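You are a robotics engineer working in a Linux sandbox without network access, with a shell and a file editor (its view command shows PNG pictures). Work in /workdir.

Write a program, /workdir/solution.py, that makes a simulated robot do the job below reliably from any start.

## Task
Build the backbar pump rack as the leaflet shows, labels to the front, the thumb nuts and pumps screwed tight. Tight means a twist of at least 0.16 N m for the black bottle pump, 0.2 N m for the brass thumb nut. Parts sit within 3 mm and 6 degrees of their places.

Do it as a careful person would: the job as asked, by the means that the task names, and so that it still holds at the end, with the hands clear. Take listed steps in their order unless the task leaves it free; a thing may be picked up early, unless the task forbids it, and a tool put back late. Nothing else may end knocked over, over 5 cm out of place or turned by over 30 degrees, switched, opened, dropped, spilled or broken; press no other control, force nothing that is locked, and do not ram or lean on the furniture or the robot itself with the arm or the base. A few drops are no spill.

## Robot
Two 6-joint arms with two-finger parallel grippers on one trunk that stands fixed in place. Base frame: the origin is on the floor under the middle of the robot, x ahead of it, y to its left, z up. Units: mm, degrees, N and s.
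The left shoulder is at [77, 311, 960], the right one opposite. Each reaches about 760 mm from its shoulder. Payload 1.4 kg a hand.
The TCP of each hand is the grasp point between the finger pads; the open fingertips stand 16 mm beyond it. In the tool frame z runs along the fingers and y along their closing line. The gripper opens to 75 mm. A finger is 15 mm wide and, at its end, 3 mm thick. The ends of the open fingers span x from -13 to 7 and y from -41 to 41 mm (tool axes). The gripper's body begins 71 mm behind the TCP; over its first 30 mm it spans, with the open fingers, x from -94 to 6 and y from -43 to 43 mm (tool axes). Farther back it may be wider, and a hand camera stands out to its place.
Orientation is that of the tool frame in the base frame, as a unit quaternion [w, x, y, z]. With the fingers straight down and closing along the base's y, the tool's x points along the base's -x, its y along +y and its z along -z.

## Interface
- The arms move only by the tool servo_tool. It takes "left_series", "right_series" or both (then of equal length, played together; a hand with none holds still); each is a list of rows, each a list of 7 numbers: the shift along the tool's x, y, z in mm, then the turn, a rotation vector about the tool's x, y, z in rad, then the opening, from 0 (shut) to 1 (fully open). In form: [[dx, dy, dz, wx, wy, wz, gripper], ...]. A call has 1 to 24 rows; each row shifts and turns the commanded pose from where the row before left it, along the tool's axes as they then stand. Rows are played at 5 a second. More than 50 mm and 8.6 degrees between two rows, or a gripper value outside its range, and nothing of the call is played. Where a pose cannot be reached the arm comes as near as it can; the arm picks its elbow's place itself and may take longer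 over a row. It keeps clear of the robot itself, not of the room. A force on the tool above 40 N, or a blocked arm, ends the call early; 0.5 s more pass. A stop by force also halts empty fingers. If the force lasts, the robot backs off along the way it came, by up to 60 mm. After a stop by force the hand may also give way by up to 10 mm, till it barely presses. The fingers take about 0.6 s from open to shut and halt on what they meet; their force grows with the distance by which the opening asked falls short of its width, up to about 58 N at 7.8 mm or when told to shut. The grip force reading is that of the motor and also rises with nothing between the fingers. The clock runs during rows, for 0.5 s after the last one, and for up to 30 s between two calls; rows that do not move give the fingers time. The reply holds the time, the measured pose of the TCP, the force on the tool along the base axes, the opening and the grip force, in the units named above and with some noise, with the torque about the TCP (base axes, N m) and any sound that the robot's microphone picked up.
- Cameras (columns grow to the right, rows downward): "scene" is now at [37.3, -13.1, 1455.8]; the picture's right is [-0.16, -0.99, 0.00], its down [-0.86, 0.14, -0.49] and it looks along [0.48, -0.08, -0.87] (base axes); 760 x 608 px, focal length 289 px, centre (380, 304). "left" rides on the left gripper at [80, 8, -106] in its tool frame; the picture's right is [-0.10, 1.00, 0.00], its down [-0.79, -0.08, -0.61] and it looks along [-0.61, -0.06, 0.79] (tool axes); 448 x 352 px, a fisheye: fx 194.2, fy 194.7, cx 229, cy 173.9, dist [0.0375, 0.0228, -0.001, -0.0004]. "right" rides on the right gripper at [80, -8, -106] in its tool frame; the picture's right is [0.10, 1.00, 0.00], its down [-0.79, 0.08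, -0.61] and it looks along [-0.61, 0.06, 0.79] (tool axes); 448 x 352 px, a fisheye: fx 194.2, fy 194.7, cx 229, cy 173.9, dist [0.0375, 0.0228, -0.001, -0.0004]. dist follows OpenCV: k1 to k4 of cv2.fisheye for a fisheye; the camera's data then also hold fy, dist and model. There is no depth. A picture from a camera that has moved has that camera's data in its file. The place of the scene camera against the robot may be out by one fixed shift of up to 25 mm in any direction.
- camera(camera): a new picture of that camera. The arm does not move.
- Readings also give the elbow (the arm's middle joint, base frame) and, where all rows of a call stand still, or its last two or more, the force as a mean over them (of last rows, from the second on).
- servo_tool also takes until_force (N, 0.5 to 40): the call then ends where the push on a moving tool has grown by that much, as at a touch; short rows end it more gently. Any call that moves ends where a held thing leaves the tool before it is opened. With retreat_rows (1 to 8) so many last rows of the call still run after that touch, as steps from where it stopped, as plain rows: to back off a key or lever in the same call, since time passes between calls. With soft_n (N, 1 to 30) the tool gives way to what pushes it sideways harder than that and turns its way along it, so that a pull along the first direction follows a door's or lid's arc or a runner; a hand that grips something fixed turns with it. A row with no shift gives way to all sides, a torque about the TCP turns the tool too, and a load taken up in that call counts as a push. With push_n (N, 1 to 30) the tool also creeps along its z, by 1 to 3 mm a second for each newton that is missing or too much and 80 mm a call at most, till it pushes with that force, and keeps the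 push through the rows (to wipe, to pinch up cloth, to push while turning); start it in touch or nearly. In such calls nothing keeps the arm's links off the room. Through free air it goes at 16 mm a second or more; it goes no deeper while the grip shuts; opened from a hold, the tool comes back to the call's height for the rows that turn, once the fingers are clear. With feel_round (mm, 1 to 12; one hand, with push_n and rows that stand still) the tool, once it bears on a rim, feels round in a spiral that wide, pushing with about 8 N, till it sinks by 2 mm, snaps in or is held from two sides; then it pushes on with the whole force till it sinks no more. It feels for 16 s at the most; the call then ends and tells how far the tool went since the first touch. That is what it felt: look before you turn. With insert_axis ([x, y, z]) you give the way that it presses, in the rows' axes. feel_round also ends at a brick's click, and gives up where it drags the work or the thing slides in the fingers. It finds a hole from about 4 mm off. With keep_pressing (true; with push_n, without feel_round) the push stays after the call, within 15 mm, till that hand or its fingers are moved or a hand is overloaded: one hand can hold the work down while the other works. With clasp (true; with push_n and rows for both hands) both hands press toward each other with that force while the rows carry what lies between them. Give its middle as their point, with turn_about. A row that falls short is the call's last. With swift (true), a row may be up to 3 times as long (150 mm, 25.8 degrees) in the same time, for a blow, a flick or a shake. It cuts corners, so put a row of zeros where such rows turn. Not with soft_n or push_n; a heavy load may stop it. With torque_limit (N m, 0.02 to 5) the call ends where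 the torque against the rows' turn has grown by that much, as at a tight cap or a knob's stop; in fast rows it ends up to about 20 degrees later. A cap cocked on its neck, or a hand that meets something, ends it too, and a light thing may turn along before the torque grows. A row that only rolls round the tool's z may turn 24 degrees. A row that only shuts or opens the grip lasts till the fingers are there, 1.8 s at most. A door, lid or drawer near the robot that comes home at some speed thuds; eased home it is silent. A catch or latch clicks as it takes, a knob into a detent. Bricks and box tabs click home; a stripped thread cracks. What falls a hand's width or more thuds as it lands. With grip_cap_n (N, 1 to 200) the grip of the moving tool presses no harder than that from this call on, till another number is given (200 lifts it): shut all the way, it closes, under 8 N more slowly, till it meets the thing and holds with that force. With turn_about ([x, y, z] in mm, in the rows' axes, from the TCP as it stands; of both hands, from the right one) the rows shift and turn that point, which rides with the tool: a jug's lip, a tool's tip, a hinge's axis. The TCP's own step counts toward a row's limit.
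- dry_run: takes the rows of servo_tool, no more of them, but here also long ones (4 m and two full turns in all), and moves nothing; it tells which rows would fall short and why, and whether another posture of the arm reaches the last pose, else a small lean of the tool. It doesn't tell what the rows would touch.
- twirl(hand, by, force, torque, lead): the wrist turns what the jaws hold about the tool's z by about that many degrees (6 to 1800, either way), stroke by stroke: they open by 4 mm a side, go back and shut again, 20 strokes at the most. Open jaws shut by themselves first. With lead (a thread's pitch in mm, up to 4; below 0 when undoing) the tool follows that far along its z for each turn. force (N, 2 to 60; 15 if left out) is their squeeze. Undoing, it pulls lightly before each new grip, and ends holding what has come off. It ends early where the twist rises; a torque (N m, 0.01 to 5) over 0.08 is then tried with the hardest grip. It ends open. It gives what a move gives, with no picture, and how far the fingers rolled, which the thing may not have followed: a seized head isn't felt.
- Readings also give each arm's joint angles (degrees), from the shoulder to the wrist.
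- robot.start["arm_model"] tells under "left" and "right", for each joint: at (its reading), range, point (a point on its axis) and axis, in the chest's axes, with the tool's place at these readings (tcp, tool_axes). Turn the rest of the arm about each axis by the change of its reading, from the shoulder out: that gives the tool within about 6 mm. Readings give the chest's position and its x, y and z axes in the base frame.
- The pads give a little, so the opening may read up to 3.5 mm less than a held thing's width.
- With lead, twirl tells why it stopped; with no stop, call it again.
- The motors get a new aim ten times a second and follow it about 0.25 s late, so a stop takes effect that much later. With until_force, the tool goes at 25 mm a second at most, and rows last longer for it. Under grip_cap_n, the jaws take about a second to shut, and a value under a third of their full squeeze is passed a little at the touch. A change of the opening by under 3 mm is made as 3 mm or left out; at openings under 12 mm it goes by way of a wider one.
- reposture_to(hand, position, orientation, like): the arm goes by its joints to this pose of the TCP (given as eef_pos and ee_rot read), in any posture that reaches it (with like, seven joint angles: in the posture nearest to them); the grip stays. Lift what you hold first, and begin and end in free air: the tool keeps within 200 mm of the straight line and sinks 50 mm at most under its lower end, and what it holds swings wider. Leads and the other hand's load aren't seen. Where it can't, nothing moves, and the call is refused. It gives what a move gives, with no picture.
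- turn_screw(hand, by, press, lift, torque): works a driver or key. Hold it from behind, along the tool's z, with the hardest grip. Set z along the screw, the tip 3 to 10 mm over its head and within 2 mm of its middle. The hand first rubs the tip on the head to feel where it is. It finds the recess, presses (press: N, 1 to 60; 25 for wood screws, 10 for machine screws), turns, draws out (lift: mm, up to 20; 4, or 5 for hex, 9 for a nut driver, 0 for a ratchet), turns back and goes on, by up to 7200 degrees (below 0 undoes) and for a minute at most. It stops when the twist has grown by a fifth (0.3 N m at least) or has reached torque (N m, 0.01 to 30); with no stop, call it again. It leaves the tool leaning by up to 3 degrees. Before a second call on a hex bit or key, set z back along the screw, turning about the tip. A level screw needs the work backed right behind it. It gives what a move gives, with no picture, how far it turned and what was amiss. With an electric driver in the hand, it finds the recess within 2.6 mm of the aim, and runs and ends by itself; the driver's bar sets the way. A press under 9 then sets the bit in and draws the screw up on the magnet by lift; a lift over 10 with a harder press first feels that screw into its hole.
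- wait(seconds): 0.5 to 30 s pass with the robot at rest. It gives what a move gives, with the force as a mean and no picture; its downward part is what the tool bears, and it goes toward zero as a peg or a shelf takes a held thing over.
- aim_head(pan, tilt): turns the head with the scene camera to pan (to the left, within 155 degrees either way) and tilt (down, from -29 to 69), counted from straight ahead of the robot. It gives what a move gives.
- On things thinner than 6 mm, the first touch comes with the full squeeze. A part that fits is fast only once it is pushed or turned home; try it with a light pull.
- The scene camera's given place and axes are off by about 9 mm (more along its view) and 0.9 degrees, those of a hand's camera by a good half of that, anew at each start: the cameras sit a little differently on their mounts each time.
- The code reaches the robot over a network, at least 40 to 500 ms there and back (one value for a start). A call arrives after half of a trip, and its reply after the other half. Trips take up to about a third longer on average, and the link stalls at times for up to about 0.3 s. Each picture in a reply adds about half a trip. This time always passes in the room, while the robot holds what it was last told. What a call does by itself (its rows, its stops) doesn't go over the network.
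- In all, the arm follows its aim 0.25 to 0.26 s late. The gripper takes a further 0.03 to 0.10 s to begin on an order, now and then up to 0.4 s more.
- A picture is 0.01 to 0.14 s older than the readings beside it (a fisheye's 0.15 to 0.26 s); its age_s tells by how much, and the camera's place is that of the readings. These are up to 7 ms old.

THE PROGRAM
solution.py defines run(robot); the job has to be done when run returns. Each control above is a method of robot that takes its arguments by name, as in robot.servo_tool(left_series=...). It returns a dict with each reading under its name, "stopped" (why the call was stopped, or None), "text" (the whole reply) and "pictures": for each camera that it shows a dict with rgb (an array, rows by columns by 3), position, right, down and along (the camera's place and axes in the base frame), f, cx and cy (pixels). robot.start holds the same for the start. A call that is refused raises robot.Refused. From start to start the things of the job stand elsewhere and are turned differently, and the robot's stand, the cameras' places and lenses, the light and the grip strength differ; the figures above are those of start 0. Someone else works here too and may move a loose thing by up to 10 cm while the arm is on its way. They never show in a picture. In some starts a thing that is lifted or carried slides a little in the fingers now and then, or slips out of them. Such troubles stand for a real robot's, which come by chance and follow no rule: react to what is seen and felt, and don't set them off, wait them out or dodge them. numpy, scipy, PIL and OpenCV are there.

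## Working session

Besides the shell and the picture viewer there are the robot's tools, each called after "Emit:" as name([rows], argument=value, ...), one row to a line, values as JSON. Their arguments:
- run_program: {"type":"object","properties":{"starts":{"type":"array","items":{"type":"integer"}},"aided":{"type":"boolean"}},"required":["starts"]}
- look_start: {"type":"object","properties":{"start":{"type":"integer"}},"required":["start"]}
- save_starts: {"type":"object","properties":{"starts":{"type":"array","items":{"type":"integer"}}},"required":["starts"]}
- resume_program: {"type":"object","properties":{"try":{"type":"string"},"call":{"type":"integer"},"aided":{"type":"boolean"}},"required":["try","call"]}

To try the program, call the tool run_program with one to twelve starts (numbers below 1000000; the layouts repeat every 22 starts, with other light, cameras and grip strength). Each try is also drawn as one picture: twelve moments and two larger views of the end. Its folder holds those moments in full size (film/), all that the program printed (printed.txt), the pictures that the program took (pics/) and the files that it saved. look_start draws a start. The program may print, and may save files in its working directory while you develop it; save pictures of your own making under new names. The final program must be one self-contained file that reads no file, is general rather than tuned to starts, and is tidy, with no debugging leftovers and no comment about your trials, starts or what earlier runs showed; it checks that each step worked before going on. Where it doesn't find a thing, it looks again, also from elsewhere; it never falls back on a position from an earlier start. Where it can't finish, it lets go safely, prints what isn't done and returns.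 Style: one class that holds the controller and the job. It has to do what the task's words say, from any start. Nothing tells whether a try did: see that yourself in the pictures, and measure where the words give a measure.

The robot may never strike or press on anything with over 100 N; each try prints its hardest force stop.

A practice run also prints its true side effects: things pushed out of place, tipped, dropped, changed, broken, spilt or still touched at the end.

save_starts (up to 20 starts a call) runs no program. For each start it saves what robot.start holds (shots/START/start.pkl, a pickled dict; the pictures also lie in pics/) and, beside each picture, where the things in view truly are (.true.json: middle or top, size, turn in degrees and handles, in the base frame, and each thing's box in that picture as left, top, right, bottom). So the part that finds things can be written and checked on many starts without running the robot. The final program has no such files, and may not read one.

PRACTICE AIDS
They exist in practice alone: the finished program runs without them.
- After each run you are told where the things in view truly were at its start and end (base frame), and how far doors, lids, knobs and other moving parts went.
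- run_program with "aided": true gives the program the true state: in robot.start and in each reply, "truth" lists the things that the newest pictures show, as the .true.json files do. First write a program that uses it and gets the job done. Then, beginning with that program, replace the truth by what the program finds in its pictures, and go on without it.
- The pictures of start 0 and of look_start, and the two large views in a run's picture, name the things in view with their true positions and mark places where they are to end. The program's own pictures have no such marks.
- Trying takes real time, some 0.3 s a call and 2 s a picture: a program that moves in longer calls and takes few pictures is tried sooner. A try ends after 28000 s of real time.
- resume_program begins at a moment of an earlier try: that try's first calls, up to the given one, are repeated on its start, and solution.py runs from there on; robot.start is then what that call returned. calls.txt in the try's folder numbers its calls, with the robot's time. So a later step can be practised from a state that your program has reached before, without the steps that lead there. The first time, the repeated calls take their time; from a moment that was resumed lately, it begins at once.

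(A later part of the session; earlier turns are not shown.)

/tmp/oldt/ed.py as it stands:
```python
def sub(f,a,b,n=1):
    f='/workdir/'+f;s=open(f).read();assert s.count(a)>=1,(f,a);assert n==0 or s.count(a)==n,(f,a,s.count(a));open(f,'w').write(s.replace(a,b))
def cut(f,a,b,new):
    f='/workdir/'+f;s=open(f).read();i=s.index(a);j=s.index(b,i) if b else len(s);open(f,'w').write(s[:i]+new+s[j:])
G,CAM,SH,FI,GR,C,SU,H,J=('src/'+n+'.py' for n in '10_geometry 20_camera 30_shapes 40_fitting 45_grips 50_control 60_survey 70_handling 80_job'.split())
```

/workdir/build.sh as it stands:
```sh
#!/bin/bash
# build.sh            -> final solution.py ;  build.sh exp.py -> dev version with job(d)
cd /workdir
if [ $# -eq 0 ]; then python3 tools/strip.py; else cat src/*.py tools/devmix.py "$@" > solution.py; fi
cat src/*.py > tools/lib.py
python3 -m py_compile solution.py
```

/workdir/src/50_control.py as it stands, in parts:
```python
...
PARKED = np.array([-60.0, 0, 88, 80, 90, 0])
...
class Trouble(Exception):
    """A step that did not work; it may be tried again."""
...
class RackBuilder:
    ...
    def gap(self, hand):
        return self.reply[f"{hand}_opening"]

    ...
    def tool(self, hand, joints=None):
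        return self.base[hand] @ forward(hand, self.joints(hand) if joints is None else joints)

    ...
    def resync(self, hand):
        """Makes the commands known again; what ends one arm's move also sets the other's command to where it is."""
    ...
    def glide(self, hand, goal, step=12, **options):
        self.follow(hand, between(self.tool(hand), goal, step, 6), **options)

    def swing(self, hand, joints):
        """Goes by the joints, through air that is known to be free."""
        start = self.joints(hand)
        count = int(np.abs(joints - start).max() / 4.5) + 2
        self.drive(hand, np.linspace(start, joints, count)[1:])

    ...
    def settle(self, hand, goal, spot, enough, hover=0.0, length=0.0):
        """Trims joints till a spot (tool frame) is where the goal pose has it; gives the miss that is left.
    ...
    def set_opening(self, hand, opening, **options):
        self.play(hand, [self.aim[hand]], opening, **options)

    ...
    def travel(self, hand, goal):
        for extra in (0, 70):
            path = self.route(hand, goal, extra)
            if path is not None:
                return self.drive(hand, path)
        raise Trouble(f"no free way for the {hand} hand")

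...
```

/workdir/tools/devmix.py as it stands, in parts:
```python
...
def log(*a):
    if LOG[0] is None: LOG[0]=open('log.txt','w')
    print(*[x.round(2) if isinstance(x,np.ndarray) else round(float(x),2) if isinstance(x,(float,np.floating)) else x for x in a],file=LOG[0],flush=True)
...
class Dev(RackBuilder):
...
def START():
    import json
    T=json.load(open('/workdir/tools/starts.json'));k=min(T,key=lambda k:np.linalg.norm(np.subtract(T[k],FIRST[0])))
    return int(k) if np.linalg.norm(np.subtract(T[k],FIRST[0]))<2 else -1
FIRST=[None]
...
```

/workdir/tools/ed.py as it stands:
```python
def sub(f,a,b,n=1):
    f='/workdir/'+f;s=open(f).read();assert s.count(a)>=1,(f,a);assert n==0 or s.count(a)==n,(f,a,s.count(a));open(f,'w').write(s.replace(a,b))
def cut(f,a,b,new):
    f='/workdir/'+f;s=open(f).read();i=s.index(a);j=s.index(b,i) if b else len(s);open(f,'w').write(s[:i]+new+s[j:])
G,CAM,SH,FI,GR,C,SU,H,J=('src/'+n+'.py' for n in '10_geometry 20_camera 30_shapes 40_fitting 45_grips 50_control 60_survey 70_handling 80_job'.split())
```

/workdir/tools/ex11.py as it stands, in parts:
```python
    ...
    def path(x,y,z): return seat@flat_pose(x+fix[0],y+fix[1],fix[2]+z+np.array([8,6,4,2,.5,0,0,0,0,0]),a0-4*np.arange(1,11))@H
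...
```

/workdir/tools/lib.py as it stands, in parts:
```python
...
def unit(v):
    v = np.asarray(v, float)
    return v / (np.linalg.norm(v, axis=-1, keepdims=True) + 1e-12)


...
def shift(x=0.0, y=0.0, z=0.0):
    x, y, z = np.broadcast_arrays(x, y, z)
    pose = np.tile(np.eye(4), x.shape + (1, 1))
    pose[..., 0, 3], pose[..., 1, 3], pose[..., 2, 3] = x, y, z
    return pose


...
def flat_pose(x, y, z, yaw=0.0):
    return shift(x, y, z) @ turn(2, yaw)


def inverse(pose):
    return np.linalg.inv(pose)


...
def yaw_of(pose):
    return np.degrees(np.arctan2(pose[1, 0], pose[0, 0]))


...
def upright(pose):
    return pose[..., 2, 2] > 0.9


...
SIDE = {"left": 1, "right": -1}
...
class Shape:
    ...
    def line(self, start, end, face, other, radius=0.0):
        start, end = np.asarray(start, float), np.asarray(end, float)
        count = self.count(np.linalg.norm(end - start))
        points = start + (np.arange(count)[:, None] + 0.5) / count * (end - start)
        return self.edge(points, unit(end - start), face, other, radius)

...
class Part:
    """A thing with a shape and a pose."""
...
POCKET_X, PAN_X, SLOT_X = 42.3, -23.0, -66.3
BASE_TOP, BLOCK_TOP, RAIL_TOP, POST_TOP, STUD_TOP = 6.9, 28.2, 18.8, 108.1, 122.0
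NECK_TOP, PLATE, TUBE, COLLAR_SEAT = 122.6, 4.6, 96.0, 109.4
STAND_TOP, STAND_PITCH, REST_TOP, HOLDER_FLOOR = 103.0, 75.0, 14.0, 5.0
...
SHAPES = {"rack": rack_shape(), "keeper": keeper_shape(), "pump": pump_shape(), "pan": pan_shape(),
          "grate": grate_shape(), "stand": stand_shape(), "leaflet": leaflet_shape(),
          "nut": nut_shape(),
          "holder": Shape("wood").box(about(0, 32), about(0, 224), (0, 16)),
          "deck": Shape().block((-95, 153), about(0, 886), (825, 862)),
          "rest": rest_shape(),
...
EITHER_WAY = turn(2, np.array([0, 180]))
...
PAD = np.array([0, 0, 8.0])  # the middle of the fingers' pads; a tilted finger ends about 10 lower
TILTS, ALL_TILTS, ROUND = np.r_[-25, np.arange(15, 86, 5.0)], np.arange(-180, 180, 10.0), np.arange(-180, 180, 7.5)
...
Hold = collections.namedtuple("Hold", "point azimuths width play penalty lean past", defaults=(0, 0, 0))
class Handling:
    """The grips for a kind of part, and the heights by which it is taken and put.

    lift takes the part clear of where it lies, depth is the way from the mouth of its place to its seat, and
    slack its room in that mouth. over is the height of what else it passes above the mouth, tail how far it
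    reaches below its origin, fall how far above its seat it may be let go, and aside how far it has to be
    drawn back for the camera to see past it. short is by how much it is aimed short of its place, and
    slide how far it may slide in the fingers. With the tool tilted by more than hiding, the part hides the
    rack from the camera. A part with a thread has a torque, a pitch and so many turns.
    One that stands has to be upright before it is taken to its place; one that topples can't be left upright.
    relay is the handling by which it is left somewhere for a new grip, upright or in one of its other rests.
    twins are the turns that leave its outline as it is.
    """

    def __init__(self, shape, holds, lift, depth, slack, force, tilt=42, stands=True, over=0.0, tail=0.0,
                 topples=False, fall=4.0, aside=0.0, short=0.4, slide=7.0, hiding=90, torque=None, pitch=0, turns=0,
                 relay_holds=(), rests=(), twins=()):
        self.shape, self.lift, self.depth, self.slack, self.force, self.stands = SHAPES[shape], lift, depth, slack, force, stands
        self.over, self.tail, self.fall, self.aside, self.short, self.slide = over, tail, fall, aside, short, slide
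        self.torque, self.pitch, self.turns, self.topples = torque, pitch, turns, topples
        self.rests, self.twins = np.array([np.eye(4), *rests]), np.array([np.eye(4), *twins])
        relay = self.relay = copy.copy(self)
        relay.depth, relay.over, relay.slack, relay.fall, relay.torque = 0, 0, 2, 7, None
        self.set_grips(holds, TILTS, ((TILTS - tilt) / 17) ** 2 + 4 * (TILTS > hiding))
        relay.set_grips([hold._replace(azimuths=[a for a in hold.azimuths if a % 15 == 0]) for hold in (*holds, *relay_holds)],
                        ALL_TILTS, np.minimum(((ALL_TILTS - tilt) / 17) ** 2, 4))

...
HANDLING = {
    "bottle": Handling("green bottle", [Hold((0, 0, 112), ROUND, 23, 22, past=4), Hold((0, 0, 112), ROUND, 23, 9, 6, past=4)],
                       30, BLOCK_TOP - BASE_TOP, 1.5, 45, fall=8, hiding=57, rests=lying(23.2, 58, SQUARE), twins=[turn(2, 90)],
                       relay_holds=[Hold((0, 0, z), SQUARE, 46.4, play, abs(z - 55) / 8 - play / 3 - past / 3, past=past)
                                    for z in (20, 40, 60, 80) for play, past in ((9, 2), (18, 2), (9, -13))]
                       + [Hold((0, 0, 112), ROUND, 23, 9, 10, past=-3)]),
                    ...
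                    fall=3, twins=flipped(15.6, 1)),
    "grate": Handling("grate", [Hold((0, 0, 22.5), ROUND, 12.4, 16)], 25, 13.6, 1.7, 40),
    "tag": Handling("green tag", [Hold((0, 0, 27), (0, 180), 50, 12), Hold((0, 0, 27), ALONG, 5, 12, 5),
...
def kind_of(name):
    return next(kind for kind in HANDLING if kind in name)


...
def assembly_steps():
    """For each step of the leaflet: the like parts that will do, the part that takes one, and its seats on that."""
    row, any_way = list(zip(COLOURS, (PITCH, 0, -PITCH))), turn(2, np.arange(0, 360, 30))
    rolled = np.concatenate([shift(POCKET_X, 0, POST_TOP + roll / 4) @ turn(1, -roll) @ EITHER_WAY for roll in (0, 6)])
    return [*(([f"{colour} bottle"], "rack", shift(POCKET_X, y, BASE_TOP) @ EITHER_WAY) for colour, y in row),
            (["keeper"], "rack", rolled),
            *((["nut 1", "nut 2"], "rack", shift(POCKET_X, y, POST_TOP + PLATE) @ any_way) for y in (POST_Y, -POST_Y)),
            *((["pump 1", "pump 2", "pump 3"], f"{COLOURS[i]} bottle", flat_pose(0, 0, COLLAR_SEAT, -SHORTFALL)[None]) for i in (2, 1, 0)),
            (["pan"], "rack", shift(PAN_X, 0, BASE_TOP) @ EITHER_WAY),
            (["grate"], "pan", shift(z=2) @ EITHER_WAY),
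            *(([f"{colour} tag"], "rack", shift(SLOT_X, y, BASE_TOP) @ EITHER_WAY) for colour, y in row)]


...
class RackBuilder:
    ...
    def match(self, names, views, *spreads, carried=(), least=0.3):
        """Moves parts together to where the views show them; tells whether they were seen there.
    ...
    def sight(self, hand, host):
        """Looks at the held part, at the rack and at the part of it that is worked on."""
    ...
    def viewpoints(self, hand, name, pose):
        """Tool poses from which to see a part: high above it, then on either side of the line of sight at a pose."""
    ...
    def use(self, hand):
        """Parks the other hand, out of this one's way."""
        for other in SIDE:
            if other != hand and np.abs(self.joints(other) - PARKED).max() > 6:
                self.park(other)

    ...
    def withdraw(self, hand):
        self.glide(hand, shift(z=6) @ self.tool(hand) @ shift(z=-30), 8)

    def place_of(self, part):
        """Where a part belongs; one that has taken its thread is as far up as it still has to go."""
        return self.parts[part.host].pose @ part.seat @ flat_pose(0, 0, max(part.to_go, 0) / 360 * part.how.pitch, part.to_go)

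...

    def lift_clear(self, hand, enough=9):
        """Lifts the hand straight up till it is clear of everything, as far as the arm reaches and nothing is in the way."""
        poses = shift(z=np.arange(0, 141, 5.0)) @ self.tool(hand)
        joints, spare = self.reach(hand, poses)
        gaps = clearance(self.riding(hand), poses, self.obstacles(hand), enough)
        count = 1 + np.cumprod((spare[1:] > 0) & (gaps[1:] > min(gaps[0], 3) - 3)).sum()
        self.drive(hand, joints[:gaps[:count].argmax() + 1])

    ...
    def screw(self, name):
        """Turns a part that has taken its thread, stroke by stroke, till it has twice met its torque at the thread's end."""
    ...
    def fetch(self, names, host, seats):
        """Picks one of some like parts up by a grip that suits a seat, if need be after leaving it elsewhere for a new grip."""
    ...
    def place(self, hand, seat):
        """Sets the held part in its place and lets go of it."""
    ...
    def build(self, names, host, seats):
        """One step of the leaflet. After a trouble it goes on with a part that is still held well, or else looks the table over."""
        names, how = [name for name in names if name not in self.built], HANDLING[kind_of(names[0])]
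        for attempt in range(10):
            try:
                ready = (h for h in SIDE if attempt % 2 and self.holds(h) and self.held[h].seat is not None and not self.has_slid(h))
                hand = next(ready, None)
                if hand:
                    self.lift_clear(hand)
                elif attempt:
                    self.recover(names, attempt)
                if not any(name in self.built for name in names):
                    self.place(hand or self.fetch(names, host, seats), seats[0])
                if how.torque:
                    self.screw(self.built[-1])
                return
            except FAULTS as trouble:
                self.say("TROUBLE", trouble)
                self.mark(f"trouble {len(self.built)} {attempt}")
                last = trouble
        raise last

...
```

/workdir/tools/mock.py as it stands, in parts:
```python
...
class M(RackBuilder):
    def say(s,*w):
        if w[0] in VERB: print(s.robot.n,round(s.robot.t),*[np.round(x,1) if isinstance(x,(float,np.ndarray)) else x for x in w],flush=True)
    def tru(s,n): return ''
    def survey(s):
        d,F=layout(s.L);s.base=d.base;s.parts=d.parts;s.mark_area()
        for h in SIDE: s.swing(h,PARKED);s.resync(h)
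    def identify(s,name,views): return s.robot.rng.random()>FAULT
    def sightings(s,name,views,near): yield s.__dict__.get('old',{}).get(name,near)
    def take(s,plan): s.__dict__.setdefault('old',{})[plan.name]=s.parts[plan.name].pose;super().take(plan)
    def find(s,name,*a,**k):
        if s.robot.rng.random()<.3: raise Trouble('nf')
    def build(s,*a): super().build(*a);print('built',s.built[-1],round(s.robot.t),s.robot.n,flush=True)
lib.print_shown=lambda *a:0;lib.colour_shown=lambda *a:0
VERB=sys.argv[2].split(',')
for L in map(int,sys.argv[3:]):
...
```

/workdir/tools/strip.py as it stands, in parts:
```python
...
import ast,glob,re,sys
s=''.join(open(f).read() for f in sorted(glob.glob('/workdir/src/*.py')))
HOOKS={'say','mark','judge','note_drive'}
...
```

```bash
cd /workdir && cp -r src old/src_v1 && cat > /tmp/e.py <<'E'
import sys;sys.path.insert(0,'/workdir/tools')
from ed import *
import glob
def where(a): 
    f=[f for f in sorted(glob.glob('/workdir/src/*.py')) if a in open(f).read()];assert len(f)==1,(a,f);return f[0][9:]
def S(a,b): sub(where(a),a,b)
S('''Handling("grate", [Hold((0, 0, 22.5), ROUND, 12.4, 16)], 25, 13.6, 1.7, 40)''','''Handling("grate", [Hold((0, 0, 22.5), ROUND, 12.4, 16)], 25, 15.6 - PAN_FLOOR, 1.7, 40, roams=True)''')
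S('''"pan", shift(z=2) @ EITHER_WAY''','''"pan", shift(z=PAN_FLOOR) @ EITHER_WAY''')
S('''NECK_TOP, PLATE, TUBE, COLLAR_SEAT = 122.6, 4.6, 96.0, 109.4''','''NECK_TOP, PLATE, TUBE, COLLAR_SEAT, PAN_FLOOR = 122.6, 4.6, 96.0, 109.4, 3.4''')
S('''one that topples can't be left upright.
''','''one that topples can't be left upright.
    One that roams has more play in its seat than the job allows.
''')
S('''relay_holds=(), rests=(), twins=()):''','''roams=False, relay_holds=(), rests=(), twins=()):''')
S('''self.torque, self.pitch, self.turns, self.topples = torque, pitch, turns, topples''','''self.torque, self.pitch, self.turns, self.topples, self.roams = torque, pitch, turns, topples, roams''')
S('''                if how.torque:
                    self.screw(self.built[-1])
''','''                if how.torque:
                    self.screw(self.built[-1])
                elif how.roams:
                    self.centre(self.built[-1])
''')
S('''    def lift_clear(self, hand, enough=9):''','''    def locate(self, plan, middle):
        """Finds from several sides where a part lies in its seat; gives how far that is from a pose on the rack."""
        part, rack, misses = self.parts[plan.name], self.parts["rack"], []
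        self.use(plan.hand)
        for station in self.viewpoints(plan.hand, part.name, part.pose @ plan.grip):
            self.travel(plan.hand, station)
            view = self.sight(plan.hand, "rack")
            part.pose = rack.pose @ middle
            if self.match([part.name], [view], (1.5, 2, 0.05, 0.05, 0.05, 0.7), least=0.45):
                misses.append((part.pose - rack.pose @ middle)[:3, 3])
        self.say("misses", np.array(misses)[:, :2].ravel() if misses else None, self.tru(part.name), self.tru(part.host), self.tru("rack"))
        if not misses:
            raise Trouble(f"the {part.name} doesn't sit in its place")
        part.pose = shift(*np.median(misses, 0)) @ rack.pose @ middle
        return np.median(misses, 0)

    def pinch(self, plan, middle):
        """Closes the fingers on a part at a pose on the rack, which shifts it there along their closing line."""
        hand, rack = plan.hand, self.parts["rack"]
        self.use(hand)
        self.opening[hand] = plan.opening
        self.travel(hand, shift(z=15) @ rack.pose @ middle @ plan.grip @ shift(z=-25))
        self.glide(hand, shift(z=13) @ rack.pose @ middle @ plan.grip, 8)
        self.sight(hand, "rack")
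        self.settle(hand, rack.pose @ middle @ plan.grip, PAD, 1.5, hover=10)
        if self.settle(hand, rack.pose @ middle @ plan.grip, PAD, 0.8) < 2.5:
            self.set_opening(hand, 0, grip_cap_n=15)
            self.say("pinched", hand, self.gap(hand), (self.tool(hand) @ inverse(plan.grip) - rack.pose @ middle)[:3, 3], self.tool(hand)[:3, 1])
            self.set_opening(hand, plan.opening)
        self.withdraw(hand)

    def centre(self, name):
        """Shifts a part that has much play, pinch by pinch, till it is seen in the middle of its place."""
        part, usual = self.parts[name], HANDLING[kind_of(name)]
        host = inverse(self.parts["rack"].pose) @ self.parts[part.host].pose
        middle, how = flat_pose(*host[:2, 3], BASE_TOP, yaw_of(host)) @ part.seat, copy.copy(usual)
        plan = next(plan for plan in self.tried[::-1] if plan.name == name)
        self.say("middle", middle[:3, 3])
        for pinches in range(7):
            miss, goal = self.locate(plan, middle), self.parts["rack"].pose @ middle
            if np.linalg.norm(miss) < 1 + pinches / 5:
                return
            how.penalties = usual.penalties + 20 * (1 - ((goal @ how.grips)[:, :3, 1] @ unit(miss)) ** 2)
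            plan = self.plan([part], goal[None], how) or plan
            self.pinch(plan, middle)
        raise Trouble(f"the {name} doesn't come to the middle of its place")

    def lift_clear(self, hand, enough=9):''')
E
python3 /tmp/e.py && cat > tools/ex46.py <<'E'
CAP=345
class Capped(BaseException): pass
_play=Dev.play
def play(d,*a,**k):
    if d.robot.t>CAP: raise Capped()
    return _play(d,*a,**k)
Dev.play=play
def job(d):
    try:
        d.survey();S=assembly_steps();R=d.parts['rack'].pose
        G=[(SHAPES['green bottle'],shift(POCKET_X,y,BASE_TOP)) for y in (-72,0,72)]+[(SHAPES['pump'],shift(POCKET_X,y,BASE_TOP+COLLAR_SEAT)) for y in (-72,0,72)]+[(SHAPES['keeper'],shift(POCKET_X,0,POST_TOP))]
        for i,(s,p) in enumerate(G): d.parts[f'ghost {i}']=Part(f'ghost {i}',s,R@p)
        d.build(*S[9]);log('PAN',d.robot.t)
        names,host,seats=S[10];y=(2.6,-2.6,0)[int(abs(FIRST[0][0])*10)%3];log('OFFSET',y)
        if y:
            d.place(d.fetch(names,host,shift(0,y)@seats),seats[0]);log('PLACED',d.robot.t,d.tru('grate'),d.tru('pan'),d.tru('rack'));d.centre('grate')
        else: d.build(*S[10])
        log('CENTRED',d.robot.t,d.tru('grate'),d.tru('pan'),d.tru('rack'));print('centred')
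    except Capped: log('CAPPED');print('capped')
    except Exception: log('FAILED',traceback.format_exc());print('failed')
E
./build.sh tools/ex46.py && cd tools && python3 - <<'E'
s=open('mock.py').read()
s=s.replace("        for h in SIDE: s.swing(h,PARKED);s.resync(h)\n","""        for h in SIDE: s.swing(h,PARKED);s.resync(h)
        for names,host,seats in ALL[:9]:
            n=next(n for n in names if n not in s.built);p=s.parts[n];p.host,p.seat,p.to_go,p.how=host,seats[0],0,HANDLING[kind_of(n)];p.pose=s.place_of(p);s.built.append(n)
    def locate(s,plan,middle):
        super().locate(plan,middle);s.k=s.__dict__.get('k',-1)+1
        return np.array([(1,3,0),(1.8,0,0),(1.5,-2,0),(0,0,0.)][min(s.k,3)])
""").replace("VERB=sys","ALL=assembly_steps();lib.assembly_steps=lambda:ALL[9:11]\nVERB=sys")
open('mock2.py','w').write(s)
E
time timeout 60 python3 mock2.py 0 pinched,middle 19 2>&1 | tail -20
```

```text
built pan 61 25
44 105 middle [-23.    0.   10.3]
55 140 pinched left 12.4 [-0.2  0.   0.3] [0.4 0.9 0. ]
68 176 pinched right 12.4 [-0.2 -0.1  0. ] [-1.   0.3  0. ]
80 206 pinched left 12.4 [-0.2  0.1  0. ] [-0.5  0.9  0. ]
built grate 222 85
The rack is built.
real	0m10.656s
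user	0m17.077s
sys	0m0.164s
```

```bash
cd /workdir/tools && (OMP_NUM_THREADS=1 OPENBLAS_NUM_THREADS=1 nohup sh -c 'for l in $(seq 0 21); do echo "== $l"; python3 mock2.py 0 pinched $l; done' > /tmp/mock_all.txt 2>&1 &)
```

```text
(no output)
```

Emit:
run_program(starts=[107,108,106,110,111,101,109,102], aided=true)

```text
start 107: the program ran to its end; ended at 351 s after 178 calls; force stops 0; side effects: rack grate is still touched; picture: runs/046_start107/film.png
truly, at the start (base frame, mm): purple backbar bottle middle [369.0, 326.0, 801.0], turned -84.0 degrees; purple name tag middle [367.0, 119.0, 763.0], turned -88.0 degrees; orange backbar bottle middle [571.0, 299.0, 801.0], turned -115.0 degrees; orange name tag middle [369.0, 47.0, 763.0], turned -88.0 degrees; green backbar bottle middle [595.0, 465.0, 801.0], turned -82.0 degrees; green name tag middle [364.0, 191.0, 763.0], turned -88.0 degrees; white keeper plate middle [511.0, -62.0, 756.0], turned -1.0 degrees; black drip pan middle [544.0, -142.0, 748.0], turned -9.0 degrees; steel drip grate middle [523.0, -239.0, 752.0], turned 7.0 degrees; black bottle pump middle [429.0, 398.0, 816.0], turned -90.0 degrees; black bottle pump middle [504.0, 398.0, 816.0], turned -90.0 degrees; black bottle pump middle [579.0, 398.0, 816.0], turned -90.0 degrees; brass thumb nut middle [384.0, -142.0, 746.0], turned 130.0 degrees; brass thumb nut middle [382.0, -211.0, 746.0], turned 167.0 degrees; wooden tag holder middle [367.0, 119.0, 748.0], turned -88.0 degrees; wooden plate rest middle [511.0, -62.0, 747.0], turned -91.0 degrees
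truly, at the end (base frame, mm): purple backbar bottle middle [369.0, 326.0, 801.0], turned -84.0 degrees; purple name tag middle [367.0, 119.0, 763.0], turned -88.0 degrees; orange backbar bottle middle [571.0, 299.0, 801.0], turned -115.0 degrees; orange name tag middle [369.0, 47.0, 763.0], turned -88.0 degrees; green backbar bottle middle [595.0, 465.0, 801.0], turned -82.0 degrees; green name tag middle [364.0, 191.0, 763.0], turned -88.0 degrees; white keeper plate middle [511.0, -62.0, 756.0], turned -1.0 degrees; black drip pan middle [502.0, 116.0, 756.0], turned 90.0 degrees; steel drip grate middle [495.0, 119.0, 793.0], turned 91.0 degrees; black bottle pump middle [429.0, 398.0, 816.0], turned -90.0 degrees; black bottle pump middle [504.0, 398.0, 816.0], turned -90.0 degrees; black bottle pump middle [579.0, 398.0, 816.0], turned -90.0 degrees; brass thumb nut middle [384.0, -142.0, 746.0], turned 130.0 degrees; brass thumb nut middle [382.0, -211.0, 746.0], turned 167.0 degrees; steel pump rack middle [524.0, 115.0, 801.0], turned -90.0 degrees; wooden tag holder middle [367.0, 119.0, 748.0], turned -88.0 degrees
capped

start 108: the program ran to its end; ended at 221 s after 110 calls; force stops 0; side effects: none; picture: runs/046_start108/film.png
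truly, at the start (base frame, mm): purple backbar bottle middle [474.0, 313.0, 801.0], turned 58.0 degrees; purple name tag middle [365.0, 104.0, 763.0], turned -93.0 degrees; orange backbar bottle middle [520.0, 482.0, 801.0], turned 161.0 degrees; orange name tag middle [361.0, 32.0, 763.0], turned -93.0 degrees; green backbar bottle middle [692.0, 420.0, 801.0], turned -9.0 degrees; green name tag middle [369.0, 176.0, 763.0], turned -93.0 degrees; white keeper plate middle [500.0, -72.0, 756.0], turned 3.0 degrees; black drip pan middle [644.0, -149.0, 748.0], turned -177.0 degrees; steel drip grate middle [633.0, -231.0, 752.0], turned 6.0 degrees; black bottle pump middle [429.0, 398.0, 816.0], turned -90.0 degrees; black bottle pump middle [504.0, 398.0, 816.0], turned -90.0 degrees; black bottle pump middle [579.0, 398.0, 816.0], turned -90.0 degrees; brass thumb nut middle [400.0, -149.0, 746.0], turned -141.0 degrees; brass thumb nut middle [446.0, -275.0, 746.0], turned 35.0 degrees; small yellow t-shirt middle [488.0, 708.0, 770.0], its own corners (two of the hem, then the upper outer ends) [[472.0, 743.0, 748.0], [470.0, 716.0, 741.0], [402.0, 651.0, 741.0], [588.0, 737.0, 741.0]], the middle of its top edge [513.0, 666.0, 741.0], 21% lying open
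truly, at the end (base frame, mm): purple backbar bottle middle [474.0, 313.0, 801.0], turned 58.0 degrees; purple name tag middle [365.0, 104.0, 763.0], turned -93.0 degrees; orange backbar bottle middle [520.0, 482.0, 801.0], turned 161.0 degrees; orange name tag middle [361.0, 32.0, 763.0], turned -93.0 degrees; green backbar bottle middle [692.0, 420.0, 801.0], turned -9.0 degrees; green name tag middle [369.0, 176.0, 763.0], turned -93.0 degrees; white keeper plate middle [500.0, -72.0, 756.0], turned 3.0 degrees; black drip pan middle [502.0, 116.0, 756.0], turned -90.0 degrees; steel drip grate middle [502.0, 116.0, 764.0], turned 90.0 degrees; black bottle pump middle [429.0, 398.0, 816.0], turned -90.0 degrees; black bottle pump middle [504.0, 398.0, 816.0], turned -90.0 degrees; black bottle pump middle [579.0, 398.0, 816.0], turned -90.0 degrees; brass thumb nut middle [400.0, -149.0, 746.0], turned -141.0 degrees; brass thumb nut middle [446.0, -275.0, 746.0], turned 35.0 degrees; steel pump rack middle [524.0, 115.0, 801.0], turned -90.0 degrees; wooden tag holder middle [365.0, 104.0, 748.0], turned -93.0 degrees
centred

start 106: the program ran to its end; ended at 325 s after 156 calls; force stops 0; side effects: none; picture: runs/046_start106/film.png
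truly, at the start (base frame, mm): purple backbar bottle middle [676.0, -77.0, 801.0], turned -148.0 degrees; purple name tag middle [408.0, -282.0, 763.0], turned -149.0 degrees; orange backbar bottle middle [664.0, -308.0, 801.0], turned -120.0 degrees; orange name tag middle [346.0, -318.0, 763.0], turned -149.0 degrees; green backbar bottle middle [524.0, -146.0, 801.0], turned -10.0 degrees; green name tag middle [470.0, -245.0, 763.0], turned -149.0 degrees; white keeper plate middle [346.0, -510.0, 756.0], turned -44.0 degrees; black drip pan middle [272.0, -609.0, 748.0], turned -19.0 degrees; steel drip grate middle [189.0, -693.0, 752.0], turned 140.0 degrees; black bottle pump middle [620.0, -128.0, 816.0], turned -135.0 degrees; black bottle pump middle [673.0, -181.0, 816.0], turned -135.0 degrees; black bottle pump middle [726.0, -234.0, 816.0], turned -135.0 degrees; brass thumb nut middle [197.0, -498.0, 746.0], turned -149.0 degrees; brass thumb nut middle [143.0, -480.0, 746.0], turned -151.0 degrees; wooden tag holder middle [408.0, -282.0, 748.0], turned -149.0 degrees; wooden plate rest middle [346.0, -510.0, 747.0], turned -134.0 degrees
truly, at the end (base frame, mm): purple backbar bottle middle [676.0, -77.0, 801.0], turned -148.0 degrees; purple name tag middle [408.0, -282.0, 763.0], turned -149.0 degrees; orange backbar bottle middle [664.0, -308.0, 801.0], turned -120.0 degrees; orange name tag middle [346.0, -318.0, 763.0], turned -149.0 degrees; green backbar bottle middle [524.0, -146.0, 801.0], turned -10.0 degrees; green name tag middle [470.0, -245.0, 763.0], turned -149.0 degrees; white keeper plate middle [346.0, -510.0, 756.0], turned -44.0 degrees; black drip pan middle [473.0, -379.0, 756.0], turned 46.0 degrees; steel drip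 grate middle [474.0, -379.0, 764.0], turned -134.0 degrees; black bottle pump middle [620.0, -128.0, 816.0], turned -135.0 degrees; black bottle pump middle [673.0, -181.0, 816.0], turned -135.0 degrees; black bottle pump middle [726.0, -234.0, 816.0], turned -135.0 degrees; brass thumb nut middle [197.0, -498.0, 746.0], turned -149.0 degrees; steel pump rack middle [487.0, -395.0, 801.0], turned -135.0 degrees; wooden tag holder middle [408.0, -282.0, 748.0], turned -149.0 degrees; wooden plate rest middle [346.0, -510.0, 747.0], turned -134.0 degrees
centred

start 110: the program ran to its end; ended at 270 s after 134 calls; force stops 0; side effects: none; picture: runs/046_start110/film.png
truly, at the start (base frame, mm): purple backbar bottle middle [518.0, 163.0, 801.0], turned 148.0 degrees; purple name tag middle [405.0, 32.0, 763.0], turned -95.0 degrees; orange backbar bottle middle [572.0, 326.0, 801.0], turned -89.0 degrees; orange name tag middle [399.0, -40.0, 763.0], turned -95.0 degrees; green backbar bottle middle [749.0, 290.0, 801.0], turned 25.0 degrees; green name tag middle [411.0, 104.0, 763.0], turned -95.0 degrees; white keeper plate middle [549.0, -238.0, 756.0], turned -1.0 degrees; black drip pan middle [632.0, -324.0, 748.0], turned 3.0 degrees; steel drip grate middle [608.0, -409.0, 752.0], turned -10.0 degrees; black bottle pump middle [479.0, 248.0, 816.0], turned -90.0 degrees; black bottle pump middle [554.0, 248.0, 816.0], turned -90.0 degrees; black bottle pump middle [629.0, 248.0, 816.0], turned -90.0 degrees; brass thumb nut middle [400.0, -163.0, 746.0], turned -78.0 degrees; brass thumb nut middle [444.0, -368.0, 746.0], turned -118.0 degrees; wooden tag holder middle [405.0, 32.0, 748.0], turned -95.0 degrees; small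 yellow t-shirt middle [538.0, 558.0, 770.0], its own corners (two of the hem, then the upper outer ends) [[522.0, 593.0, 748.0], [520.0, 566.0, 741.0], [452.0, 501.0, 741.0], [638.0, 587.0, 741.0]], the middle of its top edge [563.0, 516.0, 741.0], 21% lying open
truly, at the end (base frame, mm): purple backbar bottle middle [518.0, 163.0, 801.0], turned 148.0 degrees; purple name tag middle [405.0, 32.0, 763.0], turned -95.0 degrees; orange backbar bottle middle [572.0, 326.0, 801.0], turned -89.0 degrees; orange name tag middle [399.0, -40.0, 763.0], turned -95.0 degrees; green backbar bottle middle [749.0, 290.0, 801.0], turned 25.0 degrees; green name tag middle [411.0, 104.0, 763.0], turned -95.0 degrees; white keeper plate middle [549.0, -238.0, 756.0], turned -1.0 degrees; black drip pan middle [552.0, -35.0, 756.0], turned 90.0 degrees; steel drip grate middle [552.0, -34.0, 764.0], turned 90.0 degrees; black bottle pump middle [479.0, 248.0, 816.0], turned -90.0 degrees; black bottle pump middle [554.0, 248.0, 816.0], turned -90.0 degrees; black bottle pump middle [629.0, 248.0, 816.0], turned -90.0 degrees; brass thumb nut middle [400.0, -163.0, 746.0], turned -78.0 degrees; brass thumb nut middle [444.0, -368.0, 746.0], turned -118.0 degrees; steel pump rack middle [574.0, -35.0, 801.0], turned -90.0 degrees; wooden tag holder middle [405.0, 32.0, 748.0], turned -95.0 degrees
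centred

start 111: the program ran to its end; ended at 264 s after 124 calls; force stops 0; side effects: none; picture: runs/046_start111/film.png
truly, at the start (base frame, mm): purple backbar bottle middle [544.0, 145.0, 801.0], turned -5.0 degrees; purple name tag middle [352.0, 23.0, 763.0], turned -97.0 degrees; orange backbar bottle middle [641.0, 284.0, 801.0], turned -100.0 degrees; orange name tag middle [343.0, -48.0, 763.0], turned -97.0 degrees; green backbar bottle middle [446.0, 326.0, 801.0], turned -152.0 degrees; green name tag middle [360.0, 95.0, 763.0], turned -97.0 degrees; white keeper plate middle [421.0, -215.0, 756.0], turned -2.0 degrees; black drip pan middle [566.0, -313.0, 748.0], turned 2.0 degrees; steel drip grate middle [507.0, -420.0, 752.0], turned -7.0 degrees; black bottle pump middle [379.0, 248.0, 816.0], turned -90.0 degrees; black bottle pump middle [454.0, 248.0, 816.0], turned -90.0 degrees; black bottle pump middle [529.0, 248.0, 816.0], turned -90.0 degrees; brass thumb nut middle [301.0, -325.0, 746.0], turned -99.0 degrees; brass thumb nut middle [356.0, -314.0, 746.0], turned -72.0 degrees; wooden plate rest middle [421.0, -215.0, 747.0], turned -92.0 degrees; wooden tag holder middle [352.0, 23.0, 748.0], turned -97.0 degrees
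truly, at the end (base frame, mm): purple backbar bottle middle [544.0, 145.0, 801.0], turned -5.0 degrees; purple name tag middle [352.0, 23.0, 763.0], turned -97.0 degrees; orange backbar bottle middle [641.0, 284.0, 801.0], turned -100.0 degrees; orange name tag middle [343.0, -48.0, 763.0], turned -97.0 degrees; green backbar bottle middle [446.0, 326.0, 801.0], turned -152.0 degrees; green name tag middle [360.0, 95.0, 763.0], turned -97.0 degrees; white keeper plate middle [421.0, -215.0, 756.0], turned -2.0 degrees; black drip pan middle [451.0, -34.0, 756.0], turned 90.0 degrees; steel drip grate middle [452.0, -34.0, 764.0], turned 90.0 degrees; black bottle pump middle [379.0, 248.0, 816.0], turned -90.0 degrees; black bottle pump middle [454.0, 248.0, 816.0], turned -90.0 degrees; black bottle pump middle [529.0, 248.0, 816.0], turned -90.0 degrees; brass thumb nut middle [301.0, -325.0, 746.0], turned -99.0 degrees; brass thumb nut middle [356.0, -314.0, 746.0], turned -72.0 degrees; steel pump rack middle [474.0, -35.0, 801.0], turned -90.0 degrees; wooden tag holder middle [352.0, 23.0, 748.0], turned -97.0 degrees
centred

start 101: the program ran to its end; ended at 251 s after 127 calls; force stops 0; side effects: none; picture: runs/046_start101/film.png
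truly, at the start (base frame, mm): purple backbar bottle middle [581.0, 200.0, 801.0], turned -176.0 degrees; purple name tag middle [378.0, 48.0, 763.0], turned -81.0 degrees; orange backbar bottle middle [753.0, 249.0, 801.0], turned -90.0 degrees; orange name tag middle [389.0, -23.0, 763.0], turned -81.0 degrees; green backbar bottle middle [356.0, 267.0, 801.0], turned 14.0 degrees; green name tag middle [366.0, 119.0, 763.0], turned -81.0 degrees; white keeper plate middle [511.0, -185.0, 756.0], turned 2.0 degrees; black drip pan middle [549.0, -311.0, 748.0], turned -170.0 degrees; steel drip grate middle [559.0, -389.0, 752.0], turned -180.0 degrees; black bottle pump middle [429.0, 298.0, 816.0], turned -90.0 degrees; black bottle pump middle [504.0, 298.0, 816.0], turned -90.0 degrees; black bottle pump middle [579.0, 298.0, 816.0], turned -90.0 degrees; brass thumb nut middle [345.0, -233.0, 746.0], turned 2.0 degrees; brass thumb nut middle [399.0, -274.0, 746.0], turned -88.0 degrees; wooden tag holder middle [378.0, 48.0, 748.0], turned -81.0 degrees; steel pump rack middle [524.0, 15.0, 801.0], turned -90.0 degrees
truly, at the end (base frame, mm): purple backbar bottle middle [581.0, 200.0, 801.0], turned -176.0 degrees; purple name tag middle [378.0, 48.0, 763.0], turned -81.0 degrees; orange backbar bottle middle [753.0, 249.0, 801.0], turned -90.0 degrees; orange name tag middle [389.0, -23.0, 763.0], turned -81.0 degrees; green backbar bottle middle [356.0, 267.0, 801.0], turned 14.0 degrees; green name tag middle [366.0, 119.0, 763.0], turned -81.0 degrees; white keeper plate middle [511.0, -185.0, 756.0], turned 2.0 degrees; black drip pan middle [503.0, 16.0, 756.0], turned -90.0 degrees; steel drip grate middle [502.0, 16.0, 764.0], turned -90.0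 degrees; black bottle pump middle [429.0, 298.0, 816.0], turned -90.0 degrees; black bottle pump middle [504.0, 298.0, 816.0], turned -90.0 degrees; black bottle pump middle [579.0, 298.0, 816.0], turned -90.0 degrees; brass thumb nut middle [345.0, -233.0, 746.0], turned 2.0 degrees; brass thumb nut middle [399.0, -274.0, 746.0], turned -88.0 degrees; wooden plate rest middle [511.0, -185.0, 747.0], turned -88.0 degrees; steel pump rack middle [524.0, 15.0, 801.0], turned -90.0 degrees
centred

start 109: the program ran to its end; ended at 289 s after 132 calls; force stops 0; side effects: none; picture: runs/046_start109/film.png
truly, at the start (base frame, mm): purple backbar bottle middle [595.0, 276.0, 801.0], turned 6.0 degrees; purple name tag middle [412.0, 28.0, 763.0], turned -92.0 degrees; orange backbar bottle middle [516.0, 114.0, 801.0], turned -28.0 degrees; orange name tag middle [409.0, -44.0, 763.0], turned -92.0 degrees; green backbar bottle middle [596.0, 119.0, 801.0], turned 66.0 degrees; green name tag middle [415.0, 100.0, 763.0], turned -92.0 degrees; white keeper plate middle [459.0, -263.0, 756.0], turned 0.0 degrees; black drip pan middle [549.0, -378.0, 748.0], turned -3.0 degrees; steel drip grate middle [503.0, -485.0, 752.0], turned 159.0 degrees; black bottle pump middle [429.0, 198.0, 816.0], turned -90.0 degrees; black bottle pump middle [504.0, 198.0, 816.0], turned -90.0 degrees; black bottle pump middle [579.0, 198.0, 816.0], turned -90.0 degrees; brass thumb nut middle [409.0, -325.0, 746.0], turned 45.0 degrees; brass thumb nut middle [357.0, -434.0, 746.0], turned 60.0 degrees; small yellow t-shirt middle [488.0, 508.0, 770.0], its own corners (two of the hem, then the upper outer ends) [[472.0, 543.0, 748.0], [470.0, 516.0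, 741.0], [402.0, 451.0, 741.0], [588.0, 537.0, 741.0]], the middle of its top edge [513.0, 466.0, 741.0], 21% lying open; wooden plate rest middle [459.0, -263.0, 747.0], turned -90.0 degrees
truly, at the end (base frame, mm): purple backbar bottle middle [595.0, 276.0, 801.0], turned 6.0 degrees; purple name tag middle [412.0, 28.0, 763.0], turned -92.0 degrees; orange backbar bottle middle [516.0, 114.0, 801.0], turned -28.0 degrees; orange name tag middle [409.0, -44.0, 763.0], turned -92.0 degrees; green backbar bottle middle [596.0, 119.0, 801.0], turned 66.0 degrees; green name tag middle [415.0, 100.0, 763.0], turned -92.0 degrees; white keeper plate middle [459.0, -263.0, 756.0], turned 0.0 degrees; black drip pan middle [502.0, -85.0, 756.0], turned 89.0 degrees; steel drip grate middle [501.0, -85.0, 764.0], turned -91.0 degrees; black bottle pump middle [429.0, 198.0, 816.0], turned -90.0 degrees; black bottle pump middle [504.0, 198.0, 816.0], turned -90.0 degrees; black bottle pump middle [579.0, 198.0, 816.0], turned -90.0 degrees; brass thumb nut middle [409.0, -325.0, 746.0], turned 45.0 degrees; brass thumb nut middle [357.0, -434.0, 746.0], turned 60.0 degrees; steel pump rack middle [524.0, -85.0, 801.0], turned -90.0 degrees; wooden tag holder middle [412.0, 28.0, 748.0], turned -92.0 degrees
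centred

start 102: the program ran to its end; ended at 274 s after 122 calls; force stops 0; side effects: none; picture: runs/046_start102/film.png
truly, at the start (base frame, mm): purple backbar bottle middle [466.0, 207.0, 801.0], turned -9.0 degrees; purple name tag middle [364.0, 46.0, 763.0], turned -102.0 degrees; orange backbar bottle middle [715.0, 301.0, 801.0], turned 113.0 degrees; orange name tag middle [348.0, -25.0, 763.0], turned -102.0 degrees; green backbar bottle middle [380.0, 232.0, 801.0], turned 73.0 degrees; green name tag middle [379.0, 116.0, 763.0], turned -102.0 degrees; white keeper plate middle [454.0, -184.0, 756.0], turned 1.0 degrees; black drip pan middle [530.0, -260.0, 748.0], turned 1.0 degrees; steel drip grate middle [511.0, -330.0, 752.0], turned -1.0 degrees; black bottle pump middle [429.0, 298.0, 816.0], turned -90.0 degrees; black bottle pump middle [504.0, 298.0, 816.0], turned -90.0 degrees; black bottle pump middle [579.0, 298.0, 816.0], turned -90.0 degrees; brass thumb nut middle [393.0, -270.0, 746.0], turned 151.0 degrees; brass thumb nut middle [361.0, -322.0, 746.0], turned -102.0 degrees; wooden tag holder middle [364.0, 46.0, 748.0], turned -102.0 degrees; wooden plate rest middle [454.0, -184.0, 747.0], turned -89.0 degrees
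truly, at the end (base frame, mm): purple backbar bottle middle [466.0, 207.0, 801.0], turned -9.0 degrees; purple name tag middle [364.0, 46.0, 763.0], turned -102.0 degrees; orange backbar bottle middle [715.0, 301.0, 801.0], turned 113.0 degrees; orange name tag middle [348.0, -25.0, 763.0], turned -102.0 degrees; green backbar bottle middle [380.0, 232.0, 801.0], turned 73.0 degrees; green name tag middle [379.0, 116.0, 763.0], turned -102.0 degrees; white keeper plate middle [454.0, -184.0, 756.0], turned 1.0 degrees; black drip pan middle [502.0, 15.0, 756.0], turned 90.0 degrees; steel drip grate middle [500.0, 15.0, 764.0], turned 90.0 degrees; black bottle pump middle [429.0, 298.0, 816.0], turned -90.0 degrees; black bottle pump middle [504.0, 298.0, 816.0], turned -90.0 degrees; black bottle pump middle [579.0, 298.0, 816.0], turned -90.0 degrees; brass thumb nut middle [393.0, -270.0, 746.0], turned 151.0 degrees; brass thumb nut middle [361.0, -322.0, 746.0], turned -102.0 degrees; wooden plate rest middle [454.0, -184.0, 747.0], turned -89.0 degrees; steel pump rack middle [524.0, 15.0, 801.0], turned -90.0 degrees
centred
```

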